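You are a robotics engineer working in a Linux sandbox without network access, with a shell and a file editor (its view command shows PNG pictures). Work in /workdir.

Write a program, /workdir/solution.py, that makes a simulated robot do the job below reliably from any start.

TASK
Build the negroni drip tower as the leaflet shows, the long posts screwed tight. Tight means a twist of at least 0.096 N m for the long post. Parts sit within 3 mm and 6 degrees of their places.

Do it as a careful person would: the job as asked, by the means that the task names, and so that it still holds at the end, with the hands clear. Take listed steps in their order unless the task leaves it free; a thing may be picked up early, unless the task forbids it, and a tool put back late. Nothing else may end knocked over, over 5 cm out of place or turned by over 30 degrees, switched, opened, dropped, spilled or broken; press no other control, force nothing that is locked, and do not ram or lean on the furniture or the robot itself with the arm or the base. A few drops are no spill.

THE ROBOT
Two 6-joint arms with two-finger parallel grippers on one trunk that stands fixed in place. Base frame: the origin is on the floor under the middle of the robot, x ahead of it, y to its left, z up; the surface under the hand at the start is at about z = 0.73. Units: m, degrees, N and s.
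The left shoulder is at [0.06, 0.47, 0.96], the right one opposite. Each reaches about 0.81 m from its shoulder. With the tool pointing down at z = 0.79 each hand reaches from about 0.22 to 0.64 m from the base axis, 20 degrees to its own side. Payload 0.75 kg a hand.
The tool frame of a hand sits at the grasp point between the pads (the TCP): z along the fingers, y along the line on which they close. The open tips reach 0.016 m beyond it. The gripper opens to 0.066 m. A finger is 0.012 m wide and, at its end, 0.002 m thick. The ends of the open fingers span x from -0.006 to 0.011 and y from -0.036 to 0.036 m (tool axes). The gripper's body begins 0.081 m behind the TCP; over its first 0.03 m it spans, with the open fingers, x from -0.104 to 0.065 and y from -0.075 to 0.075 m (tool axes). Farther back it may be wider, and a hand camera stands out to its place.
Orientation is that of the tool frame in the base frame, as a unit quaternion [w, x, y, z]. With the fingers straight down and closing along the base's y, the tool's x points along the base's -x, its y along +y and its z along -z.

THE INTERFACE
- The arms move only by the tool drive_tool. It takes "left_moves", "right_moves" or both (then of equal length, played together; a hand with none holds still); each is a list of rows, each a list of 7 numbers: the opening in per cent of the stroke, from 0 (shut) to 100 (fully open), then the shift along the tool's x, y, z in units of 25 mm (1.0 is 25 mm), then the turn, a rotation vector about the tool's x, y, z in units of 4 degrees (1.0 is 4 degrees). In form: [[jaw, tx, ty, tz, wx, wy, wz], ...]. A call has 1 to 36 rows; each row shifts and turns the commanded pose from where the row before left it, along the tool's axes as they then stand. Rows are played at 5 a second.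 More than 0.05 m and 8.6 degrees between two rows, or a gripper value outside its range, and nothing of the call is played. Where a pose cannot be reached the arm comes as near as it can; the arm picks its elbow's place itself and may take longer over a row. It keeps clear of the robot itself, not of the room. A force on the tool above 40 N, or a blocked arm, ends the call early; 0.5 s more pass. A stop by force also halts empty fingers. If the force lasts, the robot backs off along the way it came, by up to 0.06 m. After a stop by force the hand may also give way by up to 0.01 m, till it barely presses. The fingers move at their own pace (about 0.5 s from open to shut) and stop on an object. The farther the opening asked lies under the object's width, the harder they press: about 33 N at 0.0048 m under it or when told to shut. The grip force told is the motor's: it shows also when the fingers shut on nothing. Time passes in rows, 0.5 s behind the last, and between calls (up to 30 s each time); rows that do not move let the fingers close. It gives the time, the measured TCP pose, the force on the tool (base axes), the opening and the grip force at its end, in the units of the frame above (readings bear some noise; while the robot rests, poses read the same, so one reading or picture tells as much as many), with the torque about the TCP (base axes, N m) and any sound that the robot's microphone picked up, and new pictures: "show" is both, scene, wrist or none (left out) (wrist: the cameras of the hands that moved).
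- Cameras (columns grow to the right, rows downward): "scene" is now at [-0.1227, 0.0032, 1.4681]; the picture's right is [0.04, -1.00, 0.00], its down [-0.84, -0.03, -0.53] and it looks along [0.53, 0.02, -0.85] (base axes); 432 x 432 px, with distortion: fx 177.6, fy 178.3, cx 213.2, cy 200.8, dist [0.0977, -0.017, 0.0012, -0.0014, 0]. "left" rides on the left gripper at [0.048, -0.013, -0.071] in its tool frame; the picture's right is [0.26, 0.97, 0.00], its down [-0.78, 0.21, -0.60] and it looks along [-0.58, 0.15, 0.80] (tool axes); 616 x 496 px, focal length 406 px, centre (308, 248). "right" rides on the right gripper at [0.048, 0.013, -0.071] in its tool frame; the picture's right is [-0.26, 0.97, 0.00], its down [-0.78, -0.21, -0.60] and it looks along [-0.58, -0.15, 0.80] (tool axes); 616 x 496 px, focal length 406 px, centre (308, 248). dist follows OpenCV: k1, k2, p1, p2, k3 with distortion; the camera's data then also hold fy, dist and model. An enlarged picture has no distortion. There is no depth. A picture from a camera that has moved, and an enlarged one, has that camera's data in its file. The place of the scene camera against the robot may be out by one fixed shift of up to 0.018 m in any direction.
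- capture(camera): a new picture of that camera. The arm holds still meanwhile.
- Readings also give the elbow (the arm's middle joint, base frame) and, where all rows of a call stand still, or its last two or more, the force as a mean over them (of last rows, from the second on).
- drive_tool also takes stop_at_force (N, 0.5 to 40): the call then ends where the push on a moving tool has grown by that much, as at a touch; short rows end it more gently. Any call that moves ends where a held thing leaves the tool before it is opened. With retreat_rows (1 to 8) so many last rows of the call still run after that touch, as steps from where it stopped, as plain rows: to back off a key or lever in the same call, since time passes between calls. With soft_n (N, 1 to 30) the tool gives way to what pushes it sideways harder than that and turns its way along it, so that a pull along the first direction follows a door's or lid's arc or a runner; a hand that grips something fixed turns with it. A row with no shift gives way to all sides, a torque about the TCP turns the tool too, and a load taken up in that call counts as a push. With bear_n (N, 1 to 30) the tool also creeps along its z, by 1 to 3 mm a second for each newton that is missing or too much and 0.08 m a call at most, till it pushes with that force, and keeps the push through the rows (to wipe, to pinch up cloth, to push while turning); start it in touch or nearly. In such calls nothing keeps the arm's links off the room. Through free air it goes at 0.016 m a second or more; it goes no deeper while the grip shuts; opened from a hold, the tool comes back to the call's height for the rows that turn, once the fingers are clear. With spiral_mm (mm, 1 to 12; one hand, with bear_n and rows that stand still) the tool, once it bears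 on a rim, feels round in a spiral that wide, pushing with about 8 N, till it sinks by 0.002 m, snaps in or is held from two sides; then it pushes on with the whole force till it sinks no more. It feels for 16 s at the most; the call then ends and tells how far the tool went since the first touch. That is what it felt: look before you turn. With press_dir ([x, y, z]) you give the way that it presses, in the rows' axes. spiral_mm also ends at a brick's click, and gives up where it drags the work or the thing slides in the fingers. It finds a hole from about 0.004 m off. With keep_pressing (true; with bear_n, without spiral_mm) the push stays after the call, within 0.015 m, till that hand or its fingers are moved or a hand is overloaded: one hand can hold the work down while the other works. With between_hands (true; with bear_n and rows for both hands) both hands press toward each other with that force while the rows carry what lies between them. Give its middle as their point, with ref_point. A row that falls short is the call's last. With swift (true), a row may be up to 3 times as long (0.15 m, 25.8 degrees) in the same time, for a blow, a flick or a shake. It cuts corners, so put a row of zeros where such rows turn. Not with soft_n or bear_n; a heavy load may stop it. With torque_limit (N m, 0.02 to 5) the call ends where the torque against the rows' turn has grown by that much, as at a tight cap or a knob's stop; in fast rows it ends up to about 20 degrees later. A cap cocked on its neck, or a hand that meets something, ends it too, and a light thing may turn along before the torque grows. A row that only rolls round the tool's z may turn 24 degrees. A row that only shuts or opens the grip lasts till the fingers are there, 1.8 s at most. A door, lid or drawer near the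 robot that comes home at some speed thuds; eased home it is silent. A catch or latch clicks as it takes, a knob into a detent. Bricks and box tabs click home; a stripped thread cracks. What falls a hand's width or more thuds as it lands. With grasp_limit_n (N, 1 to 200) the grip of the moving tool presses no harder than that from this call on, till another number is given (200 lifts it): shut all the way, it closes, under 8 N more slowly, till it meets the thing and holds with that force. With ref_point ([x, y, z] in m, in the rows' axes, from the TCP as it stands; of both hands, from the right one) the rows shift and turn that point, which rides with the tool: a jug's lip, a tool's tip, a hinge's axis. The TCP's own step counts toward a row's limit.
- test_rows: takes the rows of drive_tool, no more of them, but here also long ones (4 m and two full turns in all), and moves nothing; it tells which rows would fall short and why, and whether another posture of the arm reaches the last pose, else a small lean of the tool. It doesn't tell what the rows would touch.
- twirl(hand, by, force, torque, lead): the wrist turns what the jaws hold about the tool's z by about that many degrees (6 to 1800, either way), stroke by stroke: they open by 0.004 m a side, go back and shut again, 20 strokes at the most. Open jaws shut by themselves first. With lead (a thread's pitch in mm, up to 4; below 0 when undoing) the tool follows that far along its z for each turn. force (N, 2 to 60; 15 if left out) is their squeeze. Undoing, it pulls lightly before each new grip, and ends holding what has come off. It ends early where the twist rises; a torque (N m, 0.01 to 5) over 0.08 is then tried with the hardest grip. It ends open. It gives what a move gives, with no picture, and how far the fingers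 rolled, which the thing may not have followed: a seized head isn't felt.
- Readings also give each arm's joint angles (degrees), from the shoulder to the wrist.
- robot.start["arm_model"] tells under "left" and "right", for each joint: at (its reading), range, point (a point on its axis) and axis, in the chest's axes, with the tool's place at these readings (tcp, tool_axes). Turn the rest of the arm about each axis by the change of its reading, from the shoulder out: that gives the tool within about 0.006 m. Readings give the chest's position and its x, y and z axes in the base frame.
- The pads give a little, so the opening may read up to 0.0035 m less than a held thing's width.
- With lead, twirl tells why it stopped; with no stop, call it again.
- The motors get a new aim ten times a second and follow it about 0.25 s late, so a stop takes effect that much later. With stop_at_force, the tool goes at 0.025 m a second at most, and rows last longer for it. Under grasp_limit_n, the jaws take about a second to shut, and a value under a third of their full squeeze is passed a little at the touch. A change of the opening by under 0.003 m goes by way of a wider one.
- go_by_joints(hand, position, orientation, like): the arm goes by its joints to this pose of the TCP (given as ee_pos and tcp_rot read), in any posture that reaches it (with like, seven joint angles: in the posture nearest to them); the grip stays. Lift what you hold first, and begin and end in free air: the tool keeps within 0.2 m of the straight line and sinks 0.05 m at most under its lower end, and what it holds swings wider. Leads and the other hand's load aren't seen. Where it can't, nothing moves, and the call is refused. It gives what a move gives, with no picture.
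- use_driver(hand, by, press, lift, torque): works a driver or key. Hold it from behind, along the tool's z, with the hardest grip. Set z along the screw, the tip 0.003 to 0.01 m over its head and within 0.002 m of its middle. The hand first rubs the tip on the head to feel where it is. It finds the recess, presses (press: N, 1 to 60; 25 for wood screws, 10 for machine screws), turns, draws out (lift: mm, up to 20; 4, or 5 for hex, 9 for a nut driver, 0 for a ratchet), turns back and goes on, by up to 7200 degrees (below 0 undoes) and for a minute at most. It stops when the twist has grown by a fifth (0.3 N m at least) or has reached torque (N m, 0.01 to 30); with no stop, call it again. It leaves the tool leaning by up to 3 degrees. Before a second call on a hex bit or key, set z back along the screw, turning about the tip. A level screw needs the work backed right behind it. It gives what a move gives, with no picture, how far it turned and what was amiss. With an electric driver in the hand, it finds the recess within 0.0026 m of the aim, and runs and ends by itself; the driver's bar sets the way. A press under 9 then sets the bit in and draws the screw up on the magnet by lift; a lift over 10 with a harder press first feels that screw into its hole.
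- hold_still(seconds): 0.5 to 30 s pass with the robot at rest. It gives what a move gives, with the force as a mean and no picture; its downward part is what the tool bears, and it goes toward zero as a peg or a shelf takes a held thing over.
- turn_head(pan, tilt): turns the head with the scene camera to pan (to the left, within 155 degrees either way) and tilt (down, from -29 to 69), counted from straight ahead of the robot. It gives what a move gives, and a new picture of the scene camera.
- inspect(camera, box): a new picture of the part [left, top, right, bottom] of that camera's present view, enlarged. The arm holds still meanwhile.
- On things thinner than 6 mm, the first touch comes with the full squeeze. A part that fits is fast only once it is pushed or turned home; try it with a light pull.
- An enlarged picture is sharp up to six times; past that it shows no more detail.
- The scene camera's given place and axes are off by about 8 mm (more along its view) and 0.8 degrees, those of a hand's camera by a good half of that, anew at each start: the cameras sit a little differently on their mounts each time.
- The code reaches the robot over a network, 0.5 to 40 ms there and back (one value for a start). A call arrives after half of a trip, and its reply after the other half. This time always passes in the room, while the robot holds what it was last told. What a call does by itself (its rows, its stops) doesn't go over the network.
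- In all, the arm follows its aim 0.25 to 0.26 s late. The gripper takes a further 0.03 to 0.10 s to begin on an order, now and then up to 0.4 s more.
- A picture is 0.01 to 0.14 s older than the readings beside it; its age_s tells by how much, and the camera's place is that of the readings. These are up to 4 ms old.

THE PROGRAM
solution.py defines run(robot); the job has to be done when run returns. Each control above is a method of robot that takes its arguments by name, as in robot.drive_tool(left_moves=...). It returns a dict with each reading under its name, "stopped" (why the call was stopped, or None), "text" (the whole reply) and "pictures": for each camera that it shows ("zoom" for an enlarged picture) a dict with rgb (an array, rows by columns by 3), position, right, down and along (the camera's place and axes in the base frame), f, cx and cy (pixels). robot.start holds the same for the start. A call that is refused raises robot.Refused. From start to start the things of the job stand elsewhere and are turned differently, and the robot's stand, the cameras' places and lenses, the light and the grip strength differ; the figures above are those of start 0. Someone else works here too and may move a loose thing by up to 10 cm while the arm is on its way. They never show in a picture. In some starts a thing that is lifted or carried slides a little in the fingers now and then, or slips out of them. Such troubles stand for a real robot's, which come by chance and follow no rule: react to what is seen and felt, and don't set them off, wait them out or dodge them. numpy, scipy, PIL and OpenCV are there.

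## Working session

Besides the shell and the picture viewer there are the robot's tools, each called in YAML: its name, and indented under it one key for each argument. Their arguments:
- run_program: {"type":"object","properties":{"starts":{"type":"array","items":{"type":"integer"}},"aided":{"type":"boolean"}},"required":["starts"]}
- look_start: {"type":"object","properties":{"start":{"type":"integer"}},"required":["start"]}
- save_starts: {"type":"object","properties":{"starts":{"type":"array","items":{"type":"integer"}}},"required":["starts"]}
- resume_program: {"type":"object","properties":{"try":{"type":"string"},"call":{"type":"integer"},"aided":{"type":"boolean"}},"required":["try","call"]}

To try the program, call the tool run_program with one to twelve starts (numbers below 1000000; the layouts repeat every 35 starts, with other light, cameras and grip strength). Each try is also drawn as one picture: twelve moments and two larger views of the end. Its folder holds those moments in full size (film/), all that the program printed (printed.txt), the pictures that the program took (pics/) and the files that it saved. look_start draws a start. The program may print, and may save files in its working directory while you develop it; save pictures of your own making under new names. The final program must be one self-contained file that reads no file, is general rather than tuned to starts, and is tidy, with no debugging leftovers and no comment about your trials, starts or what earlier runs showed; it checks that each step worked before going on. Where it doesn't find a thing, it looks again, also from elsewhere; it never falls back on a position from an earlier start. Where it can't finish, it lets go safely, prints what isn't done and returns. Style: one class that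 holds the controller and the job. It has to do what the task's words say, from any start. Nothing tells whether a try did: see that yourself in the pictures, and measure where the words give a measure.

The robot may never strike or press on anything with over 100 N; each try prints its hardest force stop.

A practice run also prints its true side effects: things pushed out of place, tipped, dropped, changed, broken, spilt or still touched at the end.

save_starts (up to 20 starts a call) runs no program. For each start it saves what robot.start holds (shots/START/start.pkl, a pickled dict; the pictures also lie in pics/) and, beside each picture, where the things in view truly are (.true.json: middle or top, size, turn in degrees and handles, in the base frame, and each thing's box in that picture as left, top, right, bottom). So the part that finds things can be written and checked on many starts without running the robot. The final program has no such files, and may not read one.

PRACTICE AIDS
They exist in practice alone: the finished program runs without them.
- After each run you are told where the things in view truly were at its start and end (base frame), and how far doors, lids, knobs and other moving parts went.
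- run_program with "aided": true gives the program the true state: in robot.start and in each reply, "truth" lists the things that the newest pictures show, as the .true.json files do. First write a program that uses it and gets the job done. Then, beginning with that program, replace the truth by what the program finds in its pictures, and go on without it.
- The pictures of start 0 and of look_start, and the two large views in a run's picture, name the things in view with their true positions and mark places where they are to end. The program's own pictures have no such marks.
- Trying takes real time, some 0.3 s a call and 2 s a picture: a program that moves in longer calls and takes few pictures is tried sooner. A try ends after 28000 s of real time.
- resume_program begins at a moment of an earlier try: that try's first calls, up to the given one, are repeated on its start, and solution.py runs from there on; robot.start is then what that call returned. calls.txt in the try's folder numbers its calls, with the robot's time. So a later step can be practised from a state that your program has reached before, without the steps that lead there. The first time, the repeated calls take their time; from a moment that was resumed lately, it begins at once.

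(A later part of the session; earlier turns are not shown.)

```bash
cd /workdir && cat src/c_motion.py
```

```text
    # ------------------------------------------------------------ moving the arms

    def joints_at(self, hand, tool):
        """The joint readings at which the tool truly has this pose."""
        arm = self.arms[hand]
        plain = inverse(self.stand_error(hand)) @ tool @ inverse(nudge(self.mean[arm.jitter]))
        return joints_for(hand, plain) - self.mean[arm.offsets]

    def lag(self, hand, q):
        arm = self.arms[hand]
        return (joint_lag(q) + arm.bias)[arm.way, range(6)]

    def lose_command(self, hand):
        """After the robot has moved a hand by itself, its command is only roughly known."""
        arm = self.arms[hand]
        arm.exact, arm.command = False, links(hand, arm.q - self.lag(hand, arm.q))[-1]

    def renew_command(self, hand):
        """Makes the command known exactly again, without much of a move."""
        arm = self.arms[hand]
        command = links(hand, arm.q - self.lag(hand, arm.q))[-1]
        self.take(self.robot.go_by_joints(
            hand=hand, position=list(command[:3, 3] / 1000), like=list(np.insert(arm.q / DEG, 2, 0)),
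            orientation=list(np.roll(Rotation.from_matrix(command[:3, :3]).as_quat(), 1))))
        arm.exact, arm.command = True, command

    def drive(self, hand, commands, **options):
        """Plays commanded poses as rows. Gives the hand camera's view where one was asked for."""
        arm, views = self.arms[hand], {}
        for first in range(0, len(commands), 36):
            rows = []
            for command in commands[first:first + 36]:
                step = inverse(arm.command) @ command
                rotation = Rotation.from_matrix(step[:3, :3]).as_rotvec()
                rows.append([100 * arm.jaw / OPEN, *step[:3, 3] / 25, *rotation / (4 * DEG)])
                arm.command = command
            reply = self.robot.drive_tool(**{hand + "_moves": np.array(rows).tolist()}, **options)
            views = self.take(reply)
            if reply["stopped"]:
                self.lose_command(hand)
                raise Failure(f"the {hand} arm was stopped: {reply['stopped']}")
        return views.get(hand)

    def follow(self, hand, path, free=True):
        """Takes the joints through these readings, one a row, leading each joint by its friction."""
        arm = self.arms[hand]
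        start, turned_at, commands = arm.q, arm.q.copy(), []
        for k, q in enumerate(path):
            ahead = path[min(k + 2, len(path) - 1)] - turned_at
            arm.way = np.where(np.abs(ahead) > 0.07 * DEG, ahead > 0, arm.way)
            turned_at = np.where(arm.way, np.maximum(turned_at, q), np.minimum(turned_at, q))
            command = links(hand, q - self.lag(hand, q))[-1]
            last = commands[-1] if commands else arm.command
            count = int(max(norm(command[:3, 3] - last[:3, 3]) / 48, norm(rotation_between(last, command)) / 0.145)) + 1
            commands += [between(last, command, (n + 1) / count) for n in range(count)]
        self.fade(arm.jitter, JITTER, np.exp(-norm(path[-1] - start) / 0.4))
        self.drive(hand, commands + commands[-1:])
        if free:
            error = arm.q - path[-1]
            sliding = (np.abs(arm.q - start) > 0.15 * DEG) | (error * (2 * arm.way - 1) > 0)
            arm.bias[arm.way, range(6)] += np.where(sliding, 0.6, 0.4) * np.clip(error, -0.6 * DEG, 0.6 * DEG)
            arm.bias = np.clip(arm.bias, -0.8 * DEG, 0.8 * DEG)

    def line(self, hand, start, end, pace):
        """Joint readings along a straight line between two true poses, a pace apart."""
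        count = int(max(norm(end[:3, 3] - start[:3, 3]) / pace, norm(rotation_between(start, end)) / (0.006 * pace))) + 1
        return [self.joints_at(hand, between(start, end, (k + 1) / count)) for k in range(count)]

    def slide(self, hand, tool, pace=10.0, free=True):
        """Moves the tool in a straight line to a true pose."""
        path = self.line(hand, self.where(hand), tool, pace)
        if min(joint_room(q) for q in path) < -7 * DEG:
            raise Failure(f"the {hand} arm cannot reach")
        self.follow(hand, path, free)

    def settle(self, hand, tool, point=(0, 0, 0), tolerance=0.6, tries=4):
        """Corrects the pose till a point that rides with the tool is in its place."""
        for _ in range(tries):
            now = self.where(hand)
            error = (apply(tool, point) - apply(now, point)) * (1, 1, 0.5)
            if norm(error) < tolerance and norm(rotation_between(now, tool)) < 0.8 * DEG:
                return
            self.follow(hand, [self.joints_at(hand, tool)])

    def set_jaw(self, hand, opening):
        arm = self.arms[hand]
        arm.jaw = min(opening, OPEN)
        self.drive(hand, [arm.command] * 3)

    def hand_view(self, hand):
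        return self.drive(hand, [self.arms[hand].command], show="wrist")

    # ------------------------------------------------------------ keeping clear

    def surroundings(self, hand, but=(), parked=False):
        """Point clouds of all that this arm could hit."""
        clouds = [cloud(apply(self.where(name), self.things[name].shape.points)) for name in self.known(but)
                  if self.things[name].parent != hand]
        clouds += [cloud(stroke((PLATE_FRONT, y, PLATE_TOP), (PLATE_FRONT, y + 200, PLATE_TOP), 6)[0])
                   for y in range(-600, 600, 200)]
        for body, frame in self.bodies(OTHER[hand], PARKED if parked else None):
            corners, parts = apply(frame, body.points), np.linspace(0, 1, 9)[:, None]
            clouds.append(cloud(np.vstack([a + parts * (b - a) for a, b in itertools.combinations(corners, 2)])))
        return surround(clouds)

    def gaps(self, hand, q, jaw, around, load=(), ease=3.0):
        """Distances from the arm's bodies and its load to the table and to things near. Fingers may come closer."""
        bodies = self.bodies(hand, q, jaw)
        bodies += [(body, bodies[2][1] @ frame) for body, frame in load]
        result = []
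        for k, (body, frame) in enumerate(bodies):
            x, _, z = apply(frame, body.points).T
            over_table = np.minimum(z - TABLE, np.maximum(z - PLATE_TOP, x - PLATE_FRONT)).min()
            result += [gap + ease * (k < 2) for gap in (over_table, *body_gaps(body, frame, around))]
        return np.array(result)

    def grasp_of(self, name):
        """The pose of a held thing in its hand."""
        thing = self.things[name]
        return thing.frame @ nudge(self.mean[thing.index])

    def load(self, hand):
        """The body that a hand holds, if any, with its pose in the hand."""
        name = self.arms[hand].held
        return [(self.things[name].shape.body, self.grasp_of(name))] if name else []

    def route(self, hand, goal, margin):
        """Joint readings to pass through, on straight joint moves, to get to the goal clear of everything."""
        arm, around, load = self.arms[hand], self.surroundings(hand), self.load(hand)
        jaw = arm.gap if arm.held else max(arm.gap, arm.jaw)
        ends = [(links(hand, q)[-1][:3, 3], self.gaps(hand, q, jaw, around, load).min()) for q in (arm.q, goal)]

        def clear(a, b):
            count = int(np.abs(b - a) @ LEVERS / 14) + 1
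            for k in self.random.permutation(count):
                q = a + (b - a) * (k + 1) / count
                position = links(hand, q)[-1][:3, 3]
                needed = min(margin, *(gap - 1.5 + 0.2 * norm(position - end) for end, gap in ends))
                if position[0] < 130 or self.gaps(hand, q, jaw, around, load).min() < needed:
                    return False
            return True

        def shortened(path):
            far = next(k for k in range(len(path) - 1, 0, -1) if k == 1 or clear(path[0], path[k]))
            return [path[far]] + (shortened(path[far:]) if far < len(path) - 1 else [])

        if clear(arm.q, goal):
            return [goal]
        for height in np.array([6, 12, 20, 30]) * DEG:
            vias = [np.clip(q + height * np.array([0, -1.3, 0.6, 0, 0.5, 0]), JOINT_LOW, JOINT_HIGH) for q in (arm.q, goal)]
            if clear(*vias) and clear(arm.q, vias[0]) and clear(vias[1], goal):
                return shortened([arm.q, *vias, goal])
        trees = [[[arm.q]], [[goal]]]
        for attempt in range(900):
            own, other = trees[attempt % 2], trees[1 - attempt % 2]
            branch = own[self.random.integers(len(own))]
            step = self.random.normal((0, -10, 8, 0, 2, 0), (12, 10, 14, 8, 10, 15)) * DEG
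            via = branch[-1] + self.random.uniform(0.2, 1.2) * (step + self.random.uniform(0, 0.4) * (other[0][0] - branch[-1]))
            via = np.clip(via, JOINT_LOW, JOINT_HIGH)
            if clear(branch[-1], via):
                own.append(branch + [via])
                nearest = min(other, key=lambda path: np.abs(path[-1] - via) @ LEVERS)
                if clear(via, nearest[-1]):
                    path = own[-1] + nearest[::-1]
                    return shortened(path[::-1] if attempt % 2 else path)
        raise Failure(f"no free way for the {hand} arm")

    def travel(self, hand, goal, margin=22.0):
        """Moves the arm through free air to these joint readings."""
        arm, path = self.arms[hand], []
        if not arm.exact:
            self.renew_command(hand)
        start = arm.q
        for via in self.route(hand, goal, margin):
            count = int(max(np.abs(via - start) @ LEVERS / 38, np.abs(via - start).max() / (5.5 * DEG))) + 2
            parts = np.linspace(0, 1, count + 1)[1:]
            path += [start + (via - start) * (part - np.sin(2 * np.pi * part) / 18) for part in parts] + [via]
            start = via
        self.follow(hand, path)

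    def park(self, hand):
        if np.abs(self.arms[hand].q - PARKED).max() > 4 * DEG:
            self.travel(hand, PARKED)
```

```bash
cd /workdir && cat src/d_hands.py
```

```text
    # ------------------------------------------------------------ planning grasps

    def opening_for(self, name):
        return min(self.things[name].shape.grip[0] + 15, OPEN)

    def grasps(self, name):
        """Yields a cost, a key shared by grasps that differ only by a turn about the thing's axis, and a tool pose."""
        thing = self.things[name]
        _, lowest, top = thing.shape.grip
        if thing.shape.round:
            tilts, turns = (0, 10, 20, 30, 40, 50, 60, 75, 90, 105, 120), np.arange(0, 360, 15) * DEG
            variants = [(0, 0, 0)]
        else:
            tilts, turns = (0, 10, 20, 30, 40), (0, np.pi)
            variants = [(0, 0, 0), (-22, 0, 0), (22, 0, 0), (0, 5, 0), (0, 3, -5), (0, 3, 5), (0, 3, -10), (0, 3, 10)]
        keys = [(tilt, *variant) for tilt in sorted({*tilts, *(-tilt for tilt in tilts)}) for variant in variants]
        if thing.shape.round and top - lowest > 14:
            keys += [(way * tilt, 0, top - lowest - 12, 0) for way in (-1, 1) for tilt in (35, 45, 55)]
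        for key in keys:
            tilt, along, higher, lean = key
            cos, corner = max(np.cos(tilt * DEG), 0), 5 * abs(np.sin(tilt * DEG))
            floor = lowest + higher
            depth = np.clip((top - 2 - floor - corner) / max(cos, 0.6), 4, 12 if cos > 0.5 else 7)
            height = min(floor + depth * cos + corner, top - 1) if cos > 0.4 else (floor + top) / 2
            pad = shift(0 if thing.kind == "long post" else -PAD_X, 0, depth - PAD_TIP)
            cost = (tilt / 28) ** 2 + (tilt > 0) + abs(along) / 12 + min(higher, 5) + abs(lean) / 2
            for angle in turns:
                knob_hidden = 1 + np.cos(angle) + 6 * np.sin(angle) ** 4 if name == "valve" else 0
                yield (cost + knob_hidden, key, turn(2, angle) @ shift(along, 0, height) @ turn(1, np.pi + tilt * DEG)
                       @ turn(0, lean * DEG) @ pad)

    def strain(self, hand, tool, rise):
        """How awkward it is to work at this tool pose, lift from it and draw back; with the joint readings."""
        readings = []
        for frame in (tool, shift(z=rise) @ tool, tool @ shift(z=-BACK)):
            readings.append(self.joints_at(hand, frame))
            if joint_room(readings[-1]) < -2 * DEG or np.abs(readings[-1] - readings[0]).max() > 50 * DEG:
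                return np.inf, None
        q = readings[0] / DEG
        tight = max(0, 22 - min(joint_room(reading) for reading in readings) / DEG)
        return (tight / 11) ** 2 + (max(0, 60 - q[2]) / 20) ** 2 + (q[3] / 50) ** 2 + (q[5] / 130) ** 2, readings

    def crowding(self, hand, readings, jaw, around):
        gaps = [self.gaps(hand, q, jaw, around) for q in readings]
        if min(gap.min() for gap in gaps) < 4:
            return np.inf
        return sum(np.square(np.maximum(16 - gap, 0)).sum() for gap in gaps) / 70

    def plan_place(self, hand, name, grasp, goal, around):
        """The cost of the easiest of a goal's poses for a thing held so, and that pose."""
        options = [(*self.strain(hand, frame @ grasp, goal.depth + HOVER), frame) for frame in goal.frames]
        best = np.inf, None
        for cost, readings, frame in sorted(options, key=lambda option: option[0]):
            if cost >= best[0]:
                break
            cost += self.crowding(hand, readings, self.opening_for(name), around)
            if cost < best[0]:
                best = cost, frame
        return best

    def plan_move(self, name, start, goal):
        """The best hand and grasp to take a thing from a pose to a goal; None where there is none."""
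        thing, jaw = self.things[name], self.opening_for(name)
        own = surround([cloud(thing.shape.points)])
        options, best, placings = [], None, {}
        for hand, (cost, key, grasp) in itertools.product(SIDE, self.grasps(name)):
            tool = start @ grasp
            if abs(tool[2, 1]) < 0.35 and tool[2, 2] < -0.2:
                strain, readings = self.strain(hand, tool, LIFT)
                options.append((cost + strain + 10 * abs(tool[2, 1]), hand, key, grasp, readings))
        around = {hand: self.surroundings(hand, but=[name], parked=True) for hand in SIDE}
        for cost, hand, key, grasp, readings in sorted(options, key=lambda option: option[0]):
            if cost >= (best.cost if best else np.inf):
                break
            if (hand, key) not in placings or len(goal.frames) <= 2:
                placings[hand, key] = self.plan_place(hand, name, grasp, goal, around[hand])[0]
                if min(body_gaps(body, grasp, own)[0] for body in HAND) < 4:
                    placings[hand, key] = np.inf
            cost += placings[hand, key]
            if cost < (best.cost if best else np.inf):
                cost += self.crowding(hand, readings, jaw, around[hand])
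                if cost < (best.cost if best else np.inf):
                    best = Record(cost=cost, hand=hand, grasp=grasp)
        return best

    # ------------------------------------------------------------ looking

    def study(self, view, names):
        """Fits these things to a view, and then the others that it shows. Gives the support of all."""
        support = self.observe(view, names)
        return self.observe(view, self.known(but=names)) | support

    def check_grip(self, view, name):
        """Fits a held thing, both as it was held and as if it had slid. Gives whether it has slid."""
        thing, before = self.things[name], self.saved()
        held = self.observe(view, [name])[name] or 0.0
        if held > 0.93:
            return False
        steady = self.saved()
        self.restore(before)
        self.put(name, self.grasp_of(name), SLID, thing.parent, pivot=(PAD_X, 0, 8))
        if (self.observe(view, [name])[name] or 0.0) > max(held + 0.07, 0.42):
            return True
        self.restore(steady)
        return False

    def tower(self):
        return [name for name, thing in self.things.items() if "base" in (name, thing.parent)]

    def check_tower(self, view):
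        """Fits the tower, which may have crept a little."""
        self.doubt("base", [0, 0, 0.3 * DEG, 0.5, 0.5, 0])
        support = self.observe(view, self.tower())
        if max((value for value in support.values() if value is not None), default=1.0) < 0.35:
            self.miss("base")
        return support

    def viewpoints(self, hand, point, distances, count):
        """Yields joint readings at which the hand's camera looks at a point, with the camera's place."""
        bearing = from_shoulder(hand, point)[1]
        for sideways, outward, roll in self.random.normal((0, -10, 0), (22, 25, 75), (count, 3)) * DEG:
            aim = turn(2, bearing) @ turn(0, sideways) @ turn(1, np.pi - outward) @ turn(2, roll) @ CAMERA_ON_HAND[hand]
            camera = pose(aim[:3, :3], point) @ turn(0, 9 * DEG) @ shift(z=-self.random.uniform(*distances)) @ turn(0, -9 * DEG)
            q = self.joints_at(hand, camera @ inverse(CAMERA_ON_HAND[hand]))
            if joint_room(q) > 4 * DEG and abs(q[3]) < 70 * DEG and unit(camera[:3, 3] - point)[2] > 0.45:
                yield q, camera[:3, 3]

    def visit(self, options, margin):
        """Goes to the best free one of the options (merit, hand, joint readings) and gives the view from there."""
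        around = {hand: self.surroundings(hand, parked=True) for hand in SIDE}
        for _, hand, q in sorted(options, key=lambda option: -option[0]):
            if self.gaps(hand, q, OPEN, around[hand]).min() > margin + 10 and links(hand, q)[-1][0, 3] > 170:
                self.park(OTHER[hand])
                self.arms[hand].jaw = OPEN
                self.travel(hand, q, margin)
                return self.hand_view(hand)
        raise Failure("there is no free place to look from")

    def look_at(self, points, merit, name=None, distances=(185, 240)):
        """A close view of some points of a thing. The merit rates the direction from them to the camera."""
        centre = points.mean(0)
        options = [(merit(unit(eye - centre)) - np.abs(q - self.arms[hand].q).max() / 15, hand, q, eye)
                   for hand in SIDE for q, eye in self.viewpoints(hand, centre, distances, 900)]
        options = sorted(options, key=lambda option: -option[0])[:150]
        view = self.visit([(rating - 2 * self.screened(eye, points, name)[1].mean(), hand, q)
                           for rating, hand, q, eye in options], 28)
        self.observe(view, self.boards(), least=0.6)
        return view

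    def boards(self):
        return [name for name in self.known(but=["leaflet"]) if not self.things[name].shape.round]

    def calibrate(self, hand):
        """Looks at the boards from the places that tell most about the errors of the arm and its camera."""
        for _ in range(7):
            options = []
            for name in set(self.boards()) - {"shelf rest"}:
                frame, change = self.locate(name)
                centre = frame @ shift(z=self.things[name].shape.height)
                for q, _ in self.viewpoints(hand, centre[:3, 3], (200, 340), 300 if name == "base" else 120):
                    rows = adjoint(inverse(centre)) @ (change - self.locate_camera(hand, q)[1])
                    rows /= np.array([0.4 * DEG] * 3 + [0.7] * 3)[:, None]
                    gain = np.linalg.slogdet(np.eye(6) + rows @ self.covariance @ rows.T)[1]
                    options.append((gain - np.abs(q - self.arms[hand].q).max() / 3 + (name == "base"), hand, q))
            self.study(self.visit(options, 55), self.boards())

    # ------------------------------------------------------------ picking and placing

    def look_before(self, hand, name):
        """Makes sure, from close by, that a thing is still there."""
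        self.doubt(name, [0, 0, 0 if self.things[name].shape.round else 0.5 * DEG, 1.5, 1.5, 0])
        support = self.study(self.hand_view(hand), [name])[name]
        if support is not None and support < 0.42:
            self.miss(name)

    def pick(self, name, hand, grasp):
        """Looks at a thing from close by, grips it and lifts it."""
        self.park(OTHER[hand])
        self.arms[hand].jaw = self.opening_for(name)
        self.travel(hand, self.joints_at(hand, self.where(name) @ grasp @ shift(z=-BACK)))
        self.look_before(hand, name)
        tool = self.where(name) @ grasp
        self.slide(hand, tool @ shift(z=-0.6 * BACK))
        self.slide(hand, tool, pace=8)
        self.settle(hand, tool, tolerance=0.9, tries=3)
        self.grip(name, hand)
        self.slide(hand, shift(z=LIFT) @ self.where(hand), pace=7, free=False)

    def grip(self, name, hand):
        """Shuts the fingers on a thing, which they centre and more or less square between them."""
        arm, thing = self.arms[hand], self.things[name]
        self.set_jaw(hand, 0)
        if not -5 < arm.gap - thing.shape.grip[0] < 2.5:
            self.set_jaw(hand, self.opening_for(name))
            self.miss(name)
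        frame, across = inverse(self.where(hand)) @ self.where(name), np.array([0.0, 1.0, 0.0])
        pad = apply(inverse(frame), (PAD_X, 0, 8))
        touch = pad * ((0, 0, 1) if thing.shape.round else (1, 0, 1))
        side = unit(frame[1, :3] * (1, 1, 0)) if thing.shape.round else across * np.sign(frame[1, 1])
        squaring = np.cross(frame[:3, :3] @ side, across)
        squared = nudge([*squaring, 0, 0, 0]) @ frame
        squared[:3, 3] += apply(frame, touch) * (1, 0, 1) - apply(squared, touch)
        thing.hints = [self.where(name)]
        self.put(name, squared, np.add(IN_HAND, [*0.6 * np.abs(squaring), 0, 0, 0]), hand, pivot=(PAD_X, 0, 8))
        if name == "valve":
            spin = thing.index[2]
            self.covariance[spin, spin] += (4 * DEG) ** 2
        arm.held = name

    def release(self, hand, parent, frame):
        """Opens the fingers and draws the hand back. The thing is taken to rest in its parent at this pose."""
        arm, name = self.arms[hand], self.arms[hand].held
        self.put(name, frame, [0.4 * DEG, 0.4 * DEG, 0, 0.6, 0.6, 0.4], parent)
        arm.held = None
        self.set_jaw(hand, self.opening_for(name))
        self.slide(hand, self.where(hand) @ shift(z=-BACK), pace=8, free=False)

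    def tool_for(self, name, frame):
        """The tool pose that brings a held thing to this pose."""
        return frame @ inverse(self.grasp_of(name))

    def hover(self, name, goal):
        """Carries a held thing to just above its goal. Gives the pose it is to get, within the goal's parent."""
        hand = self.things[name].parent
        self.check_grip(self.hand_view(hand), name)
        cost, frame = self.plan_place(hand, name, inverse(self.grasp_of(name)), goal, self.surroundings(hand))
        if frame is None:
            raise Failure(f"the {name} cannot be set down as it is held")
        seat = inverse(self.where(goal.parent)) @ frame
        self.things[name].hints.append(frame)
        self.travel(hand, self.joints_at(hand, shift(z=goal.depth + HOVER) @ self.tool_for(name, frame)))
        return seat

    def lower(self, name, goal, seat, aside=(0, 0)):
        """Lines a held thing up over its seat by sight and lets it down. Gives how much too high it stays."""
        hand = self.things[name].parent

        def tool(height):
            return self.tool_for(name, shift(*aside, height) @ self.where(goal.parent) @ seat)

        for height in (13, 7):
            view = self.hand_view(hand)
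            slid = self.check_grip(view, name)
            if goal.parent:
                self.check_tower(view)
            if slid:
                self.slide(hand, tool(goal.depth + 18), pace=5)
            self.slide(hand, tool(goal.depth + height), pace=5)
            if not goal.parent:
                break
        for height in (5, 3.5, 2.5, 2) if goal.parent else ():
            tip = self.grasp_of(name)[:3, 3]
            if height < 5 and norm((apply(tool(0), tip) - self.where(name)[:3, 3])[:2]) < 0.6:
                break
            self.follow(hand, [self.joints_at(hand, tool(goal.depth + height))])
        for height in sorted({max(goal.depth - 6, -3), -3}, reverse=True):
            self.follow(hand, self.line(hand, tool(self.height_over(name, goal, seat)), tool(height), 3), free=False)
            if self.height_over(name, goal, seat) > max(height + 3, 1.5):
                break
        self.check_grip(self.hand_view(hand), name)
        return self.height_over(name, goal, seat)

    def height_over(self, name, goal, seat):
        return self.where(name)[2, 3] - (self.where(goal.parent) @ seat)[2, 3]
```

```bash
cd /workdir && cat src/e_survey.py
```

```text
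    # ------------------------------------------------------------ finding things

    def panorama(self):
        """A sharp view of the whole table, put together from enlarged pictures of the scene camera."""
        for hand in SIDE:
            self.park(hand)
        lens = self.robot.turn_head(pan=0, tilt=50)["pictures"]["scene"]
        self.view_of("scene", lens)
        extent = project(Record(f=1.0, centre=0.0), self.scene.given, WORKSPACE)
        low, high = extent.min(0), extent.max(0)
        f, half, (k1, k2) = 950.0, 0.22, lens["dist"][:2]
        size = tuple(((high - low) * f).astype(int))
        total, weights = np.zeros((size[1], size[0], 3), np.float32), np.full((size[1], size[0], 1), 1e-20, np.float32)
        middles = [np.linspace(a + half, b - half, int(np.ceil((b - a - 2 * half) / (1.8 * half))) + 1)
                   for a, b in zip(low, high)]
        for middle in itertools.product(*middles):
            square = np.dot(middle, middle)
            pixel = np.array(middle) * (1 + k1 * square + k2 * square ** 2) * lens["f"] + (lens["cx"], lens["cy"])
            reach = int(half * (1 + 2 * k1 * square) * lens["f"]) + 1
            pixel = np.clip(pixel, reach, np.array(lens["rgb"].shape[1::-1]) - reach).astype(int)
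            tile = self.robot.inspect(camera="scene", box=np.r_[pixel - reach, pixel + reach].tolist())["pictures"]["zoom"]
            scale = f / tile["f"]
            warp = np.c_[scale * np.eye(2), -low * f - scale * (np.array([tile["cx"], tile["cy"]]) - 0.5)]
            window = np.outer(*(np.bartlett(count) ** 4 for count in tile["rgb"].shape[:2]))
            weight = cv2.warpAffine(window.astype(np.float32), warp, size)[..., None]
            total += weight * cv2.warpAffine(tile["rgb"], warp, size, flags=cv2.INTER_CUBIC, borderMode=cv2.BORDER_REPLICATE)
            weights += weight
        rgb = np.round(total / weights).astype(np.uint8)
        return Record(camera="scene", rgb=rgb, image=colours(rgb), f=f, centre=-low * f)

    def over_table(self, points):
        """How far points lie inside the edge of the table, as far as the scene camera shows it."""
        camera = self.locate_camera("scene")[0]
        rays = self.table_rays @ camera[:3, :3].T
        corners = camera[:3, 3] + rays * (TABLE - camera[2, 3]) / np.minimum(rays[:, 2:], -1e-3)
        sides = ConvexHull(corners[:, :2]).equations
        return -(points[..., :2] @ sides[:, :2].T + sides[:, 2]).max(-1)

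    def sort_colours(self, view):
        """Gives a view its material maps, less what the known things explain."""
        view.materials = material_maps(view.image)
        if view.camera == "scene":
            contours = cv2.findContours(cv2.erode((view.materials["table"] > 0.9).astype(np.uint8), np.ones((5, 5))),
                                        cv2.RETR_EXTERNAL, cv2.CHAIN_APPROX_SIMPLE)[0]
            large = np.vstack([contour for contour in contours if cv2.contourArea(contour) > 5000])
            corners = cv2.approxPolyDP(cv2.convexHull(large), 2, True)[:, 0]
            self.table_rays = np.c_[(corners - view.centre) / view.f, np.ones(len(corners))]
            table = cv2.fillConvexPoly(np.zeros(view.image.shape[:2], np.float32), corners, 1)
            for material in ("paper", "steel", "china", "glass"):
                view.materials[material] *= table
        view.unexplained = {material: suited.copy() for material, suited in view.materials.items()}
        for name in self.known(but=["shelf rest"]):
            if self.in_view(view, name):
                self.explain(view, name)

    def explain(self, view, name):
        """Wipes a found thing out of the maps, so that no search starts within it."""
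        form = self.things[name].shape
        pixels = project(view, self.locate_camera(view.camera)[0], apply(self.where(name), form.body.points))
        outline = cv2.convexHull(np.clip(pixels, -9999, 9999).astype(np.int32))
        region = cv2.dilate(cv2.fillConvexPoly(np.zeros(view.image.shape[:2], np.uint8), outline, 1), np.ones((5, 5))) > 0
        its_own = region & (cv2.dilate(view.materials[form.material], np.ones((3, 3))) > 0.5)
        for material, suited in view.unexplained.items():
            if material == form.material or {material, form.material} <= {"dark wood", "copper", "brass", "steel"}:
                suited[region] = 0
            elif "glass" not in (material, form.material):
                suited[its_own] = 0

    def seeds(self, view, form, floor):
        """Places on the floor where the picture has much of a shape's material."""
        camera = self.locate_camera(view.camera)[0]
        xs, ys = np.meshgrid(np.arange(160, 880, 3.0), np.arange(-720, 600, 3.0))
        points = np.stack([xs, ys, 0 * xs + floor + form.level], axis=-1)
        seen = sample(np.pad(view.unexplained[form.material], 1), project(view, camera, points) + 1)
        seen *= ((points - camera[:3, 3]) @ camera[:3, 2] > 30) & ((self.over_table(points) > 0) | (xs < 230))
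        screens = [(PLATE, np.eye(4))] + ([] if self.things["leaflet"].lost else
                                          [(SHAPES["leaflet"].body, inverse(self.where("leaflet")))])
        for body, back in screens:
            seen *= ~behind(body, apply(back, camera[:3, 3]), apply(back, points.reshape(-1, 3)), 6.0).reshape(xs.shape)
        much, result = cv2.GaussianBlur(seen, (0, 0), min(form.radius / 7, 20)), []
        while len(result) < (12 if form.glass else 5) and much.max() > 0.1:
            row, column = np.unravel_index(much.argmax(), much.shape)
            result.append(points[row, column] * (1, 1, 0) + floor * UP)
            cv2.circle(much, (int(column), int(row)), int(form.radius / (4 if form.glass else 3) + 3), 0, -1)
        return result

    def sweep(self, view, name, seed, rests, colours):
        """Tries a thing in each resting pose all round a place. Gives the best score and pose."""
        thing, camera = self.things[name], self.locate_camera(view.camera)[0]
        form, scale = thing.shape, view.f / norm(seed - camera[:3, 3])
        reach = 0.4 * form.radius + 9
        steps = np.linspace(-reach, reach, 31)
        offsets = np.array([(x, y) for x in steps for y in steps if np.hypot(x, y) <= reach], np.float32)
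        middle, margin = project(view, camera, seed + form.centre * UP), 1.35 * scale * (reach + form.radius)
        low = np.maximum(middle - margin, 0).astype(int)
        high = np.minimum(middle + margin, view.image.shape[1::-1]).astype(int)
        if (high - low).min() < 12:
            return 0.0, None
        crop = np.s_[low[1]:high[1], low[0]:high[0]]
        maps = edge_maps(view.image[crop], min(scale, CLOSE_UP), 3 if form.glass else 1)
        field = np.pad(spread(maps, max(1.0, 0.9 * scale * (steps[1] - steps[0]))), ((0, 0), (1, 1), (1, 1)))
        material = np.pad(colours[form.material][crop], 1)

        def pixels_of(points):
            pixels = [project(view, camera, points + step) for step in (0, (1, 0, 0), (0, 1, 0))]
            at = pixels[0] - low + 1.5 + np.tensordot(offsets, np.array(pixels[1:]) - pixels[0], 1)
            at = np.clip(at, 0, high - low + 1).astype(int)
            return at[..., 1], at[..., 0]

        best = 0.0, None
        for rest in rests:
            thing.frame = shift(*seed) @ rest
            colour = np.ones(1) if form.glass else material[pixels_of(apply(thing.frame, form.inside))].mean(1)
            outline = self.outline(view, name, occlusion=form.round) if colour.max() > 0.3 else None
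            if outline and len(outline.points) >= (60 if form.glass else 15):
                planes = map_index(self.trace(view, outline).normals, outline.looks)
                edges = field[(planes, *pixels_of(apply(thing.frame, outline.points)))].mean(1)
                scores = 2 * edges * (0.6 + 0.4 * outline.share) * np.minimum(colour / (0.7 if form.round else 0.9), 1)
                if scores.max() > best[0]:
                    best = scores.max(), shift(*offsets[scores.argmax()]) @ thing.frame
        return best

    def nearness(self, name, frame, others):
        """The distance from a thing at this pose to the nearest of the others; below 0 where they overlap."""
        points, result = apply(frame, self.things[name].shape.points), 99.0
        for other in others:
            body, local = self.things[other].shape.body, apply(inverse(self.where(other)), points)
            result = min(result, (local @ body.planes[:, :3].T + body.planes[:, 3]).max(1).min())
        return result

    def known(self, but=()):
        return [name for name, thing in self.things.items() if not thing.lost and name not in but]

    def lose(self, name):
        """Takes a thing as lost. Where it was last is the first place to look."""
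        thing = self.things[name]
        thing.hints = [self.where(name), *thing.hints[:2]]
        self.put(name, self.where(name), np.zeros(6))
        thing.lost = True

    def miss(self, name):
        self.lose(name)
        raise Failure(f"the {name} is not where it was")

    def accept(self, view, name, frame):
        """Takes a thing as found. Where it touches another, it may lean on it or stand on it."""
        form, hints = self.things[name].shape, self.things[name].hints
        if not form.round and hints and frame[:3, 0] @ hints[0][:3, 0] < 0:
            frame = frame @ turn(2, np.pi)
        propped = form.round and self.nearness(name, frame, self.known()) < 3
        lying = 10 * DEG < tilt_of(frame) < 170 * DEG
        lean = (5 if propped or lying else 0.2) * DEG
        spin = 8 * DEG if lying or not form.round or name == "valve" else 0
        self.put(name, frame, [lean, lean, spin, 30, 30, 9 if propped else 2 if lying else 0.2])
        self.observe(view, [name], least=0, most=2.5 + form.radius / 40)
        if name in ("chamber", "reservoir") and lying:
            self.tell_ends(view, name)
        self.explain(view, name)

    def tell_ends(self, view, name):
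        """Turns a lying glass end for end where need be: from the side, its shoulder is darker than its mouth."""
        frame, camera = self.where(name), self.locate_camera(view.camera)[0]
        mouth, shoulder = self.things[name].shape.pieces[0].rims[:2]
        eye = apply(inverse(frame), camera[:3, 3]) - UP * (mouth[1] + shoulder[1]) / 2

        def darkness(radius, height, _):
            points = ring(radius, height, 2)[0]
            points = points[points @ unit(eye * (1, 1, 0)) > 10] + np.arange(-5, 5.1, 0.5)[:, None, None] * UP
            across = sample(view.image[..., 0], project(view, camera, apply(frame, points)))
            return np.median(np.median(across, axis=0) - across.min(0))

        if view.camera in SIDE and abs(unit(eye)[2]) < 0.26 and darkness(*mouth) > 1.3 * darkness(*shoulder):
            self.put(name, frame @ shift(z=mouth[1] + shoulder[1]) @ turn(0, np.pi), [2 * DEG] * 3 + [2] * 3)
            self.observe(view, [name], least=0)

    def candidates(self, view, name, wanted, near):
        """Scores and poses for a lost thing: near a given pose, else where it has been and anywhere in the view."""
        form = self.things[name].shape
        yaws = {"leaflet": range(-126, -54, 3), "long block": range(0, 360, 3), "valve": range(0, 360, 10)}.get(
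            name, [0] if form.round else range(0, 180, 3))
        finds, seeds = [], []
        self.forget(self.things[name].index, np.zeros(6))
        for hint in self.things[name].hints if near is None else [near]:
            seeds.append(apply(hint, form.centre) * (1, 1, 0) + TABLE * UP)
            foot = seeds[-1] * (1, 1, 0) + UP * apply(hint, form.points)[:, 2].min()
            rests = [shift(*-foot) @ hint @ turn(2, spin * DEG) for spin in (yaws if form.round else range(-12, 13, 3))]
            finds.append(self.sweep(view, name, foot, rests, view.materials))
        if near is None:
            seeds += self.seeds(view, form, TABLE + (RAIL if name in SHELVES and not seeds else 0))
        colours = view.unexplained if near is None else view.materials
        finds += [self.sweep(view, name, seed, [resting(form, 0, yaw * DEG) for yaw in yaws], colours) for seed in seeds]
        if form.round and sum(score > 0.8 for score, _ in finds) < wanted:
            rests = [resting(form, tilt, yaw * DEG) for tilt in leanings(form.pieces[0].profile)
                     for yaw in range(0, 360, 12 if tilt < 3 else 360)]
            finds += [self.sweep(view, name, seed, rests, colours) for seed in seeds]
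        least = 0.27 if (form.glass or name == "leaflet") and view.camera == "scene" else 0.38
        return [(score * (1 if tilt_of(frame) < 0.2 else 0.85 if name in TIPPY else 0.55), form, frame)
                for score, frame in finds if score > least]

    def find(self, view, names, near=None):
        """Looks for those of these things that are lost, and accepts the clearest finds first."""
        lost, finds = [name for name in names if self.things[name].lost], []
        for name in lost:
            twins = [other for other in lost if self.things[other].kind == self.things[name].kind]
            if name == twins[0] or self.things[name].hints:
                finds += self.candidates(view, name, len(twins), near)
        for score, form, frame in sorted(finds, key=lambda entry: -entry[0]):
            name = next((name for name in lost if self.things[name].lost and self.things[name].shape is form), None)
            rivals = [other for other in self.known() if other in lost or self.things[other].shape is form
                      or self.things[other].shape.glass and form.glass]
            if name and self.nearness(name, frame, rivals) > -7:
                self.accept(view, name, frame)

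    def find_posts(self, view):
        """Tries the posts in the rack, both ways round."""
        before, options = self.saved(), []
        for way in (1, -1):
            self.restore(before)
            for name, (x, z) in RACKED.items():
                self.put(name, self.where("rack") @ shift(way * x, 0, z), [0.3 * DEG, 0.3 * DEG, 0, 2, 2, 0.2])
            support = {name: self.observe(view, [name], least=0.6)[name] or 0.0 for name in RACKED}
            options.append((sum(support.values()), support, self.saved()))
        _, support, state = max(options, key=lambda option: option[0])
        self.restore(state)
        for name in RACKED:
            if support[name] < 0.6:
                self.lose(name)
            else:
                self.explain(view, name)

    def find_all(self, view):
        """Looks for everything that is lost in one view, from the large things to the small."""
        unracked = self.things["rack"].lost
        self.find(view, ["leaflet"])
        self.find(view, ["base", *SHELVES, "rack", "long block"])
        if unracked and not self.things["rack"].lost:
            self.find_posts(view)
        for names in (["small block"], [*RACKED], ["spreader", "basket", "lid", "funnel", "valve", "finial 1", "finial 2"],
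                      ["flask", "chamber", "reservoir"]):
            self.find(view, names)
        if self.things["shelf rest"].lost and not any(self.things[name].lost for name in SHELVES):
            dark, pale = (self.where(name) for name in SHELVES)
            middle = (dark[:3, 3] + pale[:3, 3]) / 2 - RAIL * UP
            self.put("shelf rest", pose(dark[:3, :3], middle), [0, 0, 2 * DEG, 8, 8, 0.2])
            self.observe(view, ["shelf rest"], most=4)

    def examine(self, name):
        """Finds a loose part afresh from close by, till two views agree on its pose. Else it is lost again."""
        thing, form, last_way = self.things[name], self.things[name].shape, -UP
        for _ in range(4):
            before = self.where(name)
            lying = tilt_of(before) > 70 * DEG
            best_angle = np.pi / 2 if lying else (40 if form.glass else 20 if name == "valve" else 30) * DEG

            def merit(way):
                return 0.3 * way[2] - abs(np.arccos(way @ before[:3, 2]) - best_angle) - max(0, 0.35 - norm(way - last_way))

            view = self.look_at(apply(before, form.inside[:12]), merit, name)
            last_way = unit(self.locate_camera(view.camera)[0][:3, 3] - before[:3, 3])
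            thing.lost = True
            self.sort_colours(view)
            self.find(view, [name], near=before)
            if thing.lost:
                return
            change = inverse(before) @ self.where(name)
            knob_stays = name != "valve" or abs(yaw_of(change)) < 12 * DEG
            if norm(apply(change, form.centre) - form.centre) < 5 and tilt_of(change) < 8 * DEG and knob_stays:
                return

    def find_label(self):
        """Finds out which of the base's long sides bears the brass label."""
        contrast = {}
        for side in (-1, 1):
            points = apply(self.where("base"), [(x, 60 * side, z) for x in range(-60, 61, 3) for z in (10, 13, 16)])
            way = self.where("base")[:3, :3] @ unit(np.array([0, side, 1.0]))
            view = self.look_at(points, lambda toward: -norm(toward - way), "base")
            camera, along = self.locate_camera(view.camera)[0], np.abs(np.repeat(range(-60, 61, 3), 3))
            seen = ~np.any(self.hidden(view, camera[:3, 3], points, "base"), axis=0)
            yellow = sample(view.image[..., 2] - view.image[..., 1], project(view, camera, points)[None])[0]
            middle, ends = yellow[seen & (along <= 30)], yellow[seen & (along > 41)]
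            contrast[side] = np.median(middle) - np.median(ends) if min(len(middle), len(ends)) > 8 else 0.22
            if contrast[side] > 0.35:
                break
        self.label_side = max(contrast, key=contrast.get)

    def missing(self):
        return [name for name in ("base", *SEATS) if self.things[name].lost]

    def scan(self):
        """Searches the table with the hands' cameras, first where the lost things were last."""
        places = [np.array([x, y, TABLE]) for x in (250, 450, 620) for y in range(-510, 400, 170)]
        hints = [hint[:3, 3] for name in self.missing() for hint in self.things[name].hints[:1]]
        for place in sorted(places, key=lambda place: min([norm(place - hint) for hint in hints], default=place[0])):
            lost = self.missing()
            if not lost:
                return
            view = self.look_at(place[None] + 30 * UP, lambda way: -abs(way[2] - 0.87), distances=(270, 320))
            self.sort_colours(view)
            self.find_all(view)
            self.examine_all(lost)

    def examine_all(self, names):
        for name in sorted(names, key=lambda name: self.where(name)[1, 3]):
            thing = self.things[name]
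            racked = name in RACKED and tilt_of(self.where(name)) < 3 * DEG and self.nearness(name, self.where(name), ["rack"]) < 3
            if not thing.lost and thing.shape.round and not racked:
                self.examine(name)

    def survey(self):
        """Checks that all loose things are where they were, and finds those that are not."""
        view = self.panorama()
        for name in self.known(but=FIXTURES):
            thing = self.things[name]
            if thing.parent is None and self.outline(view, name).share > 0.6:
                if (self.observe(view, [name], least=0.9)[name] or 0.0) < (0.2 if thing.shape.glass else 0.4):
                    self.lose(name)
        self.sort_colours(view)
        for _ in range(2):
            lost = self.missing()
            self.find_all(view)
            if not self.calibrated and not self.things["base"].lost:
                for hand in SIDE:
                    self.calibrate(hand)
                self.calibrated = True
            self.examine_all(lost)
        self.scan()
        if self.missing():
            raise Failure("not found: " + ", ".join(self.missing()))
```

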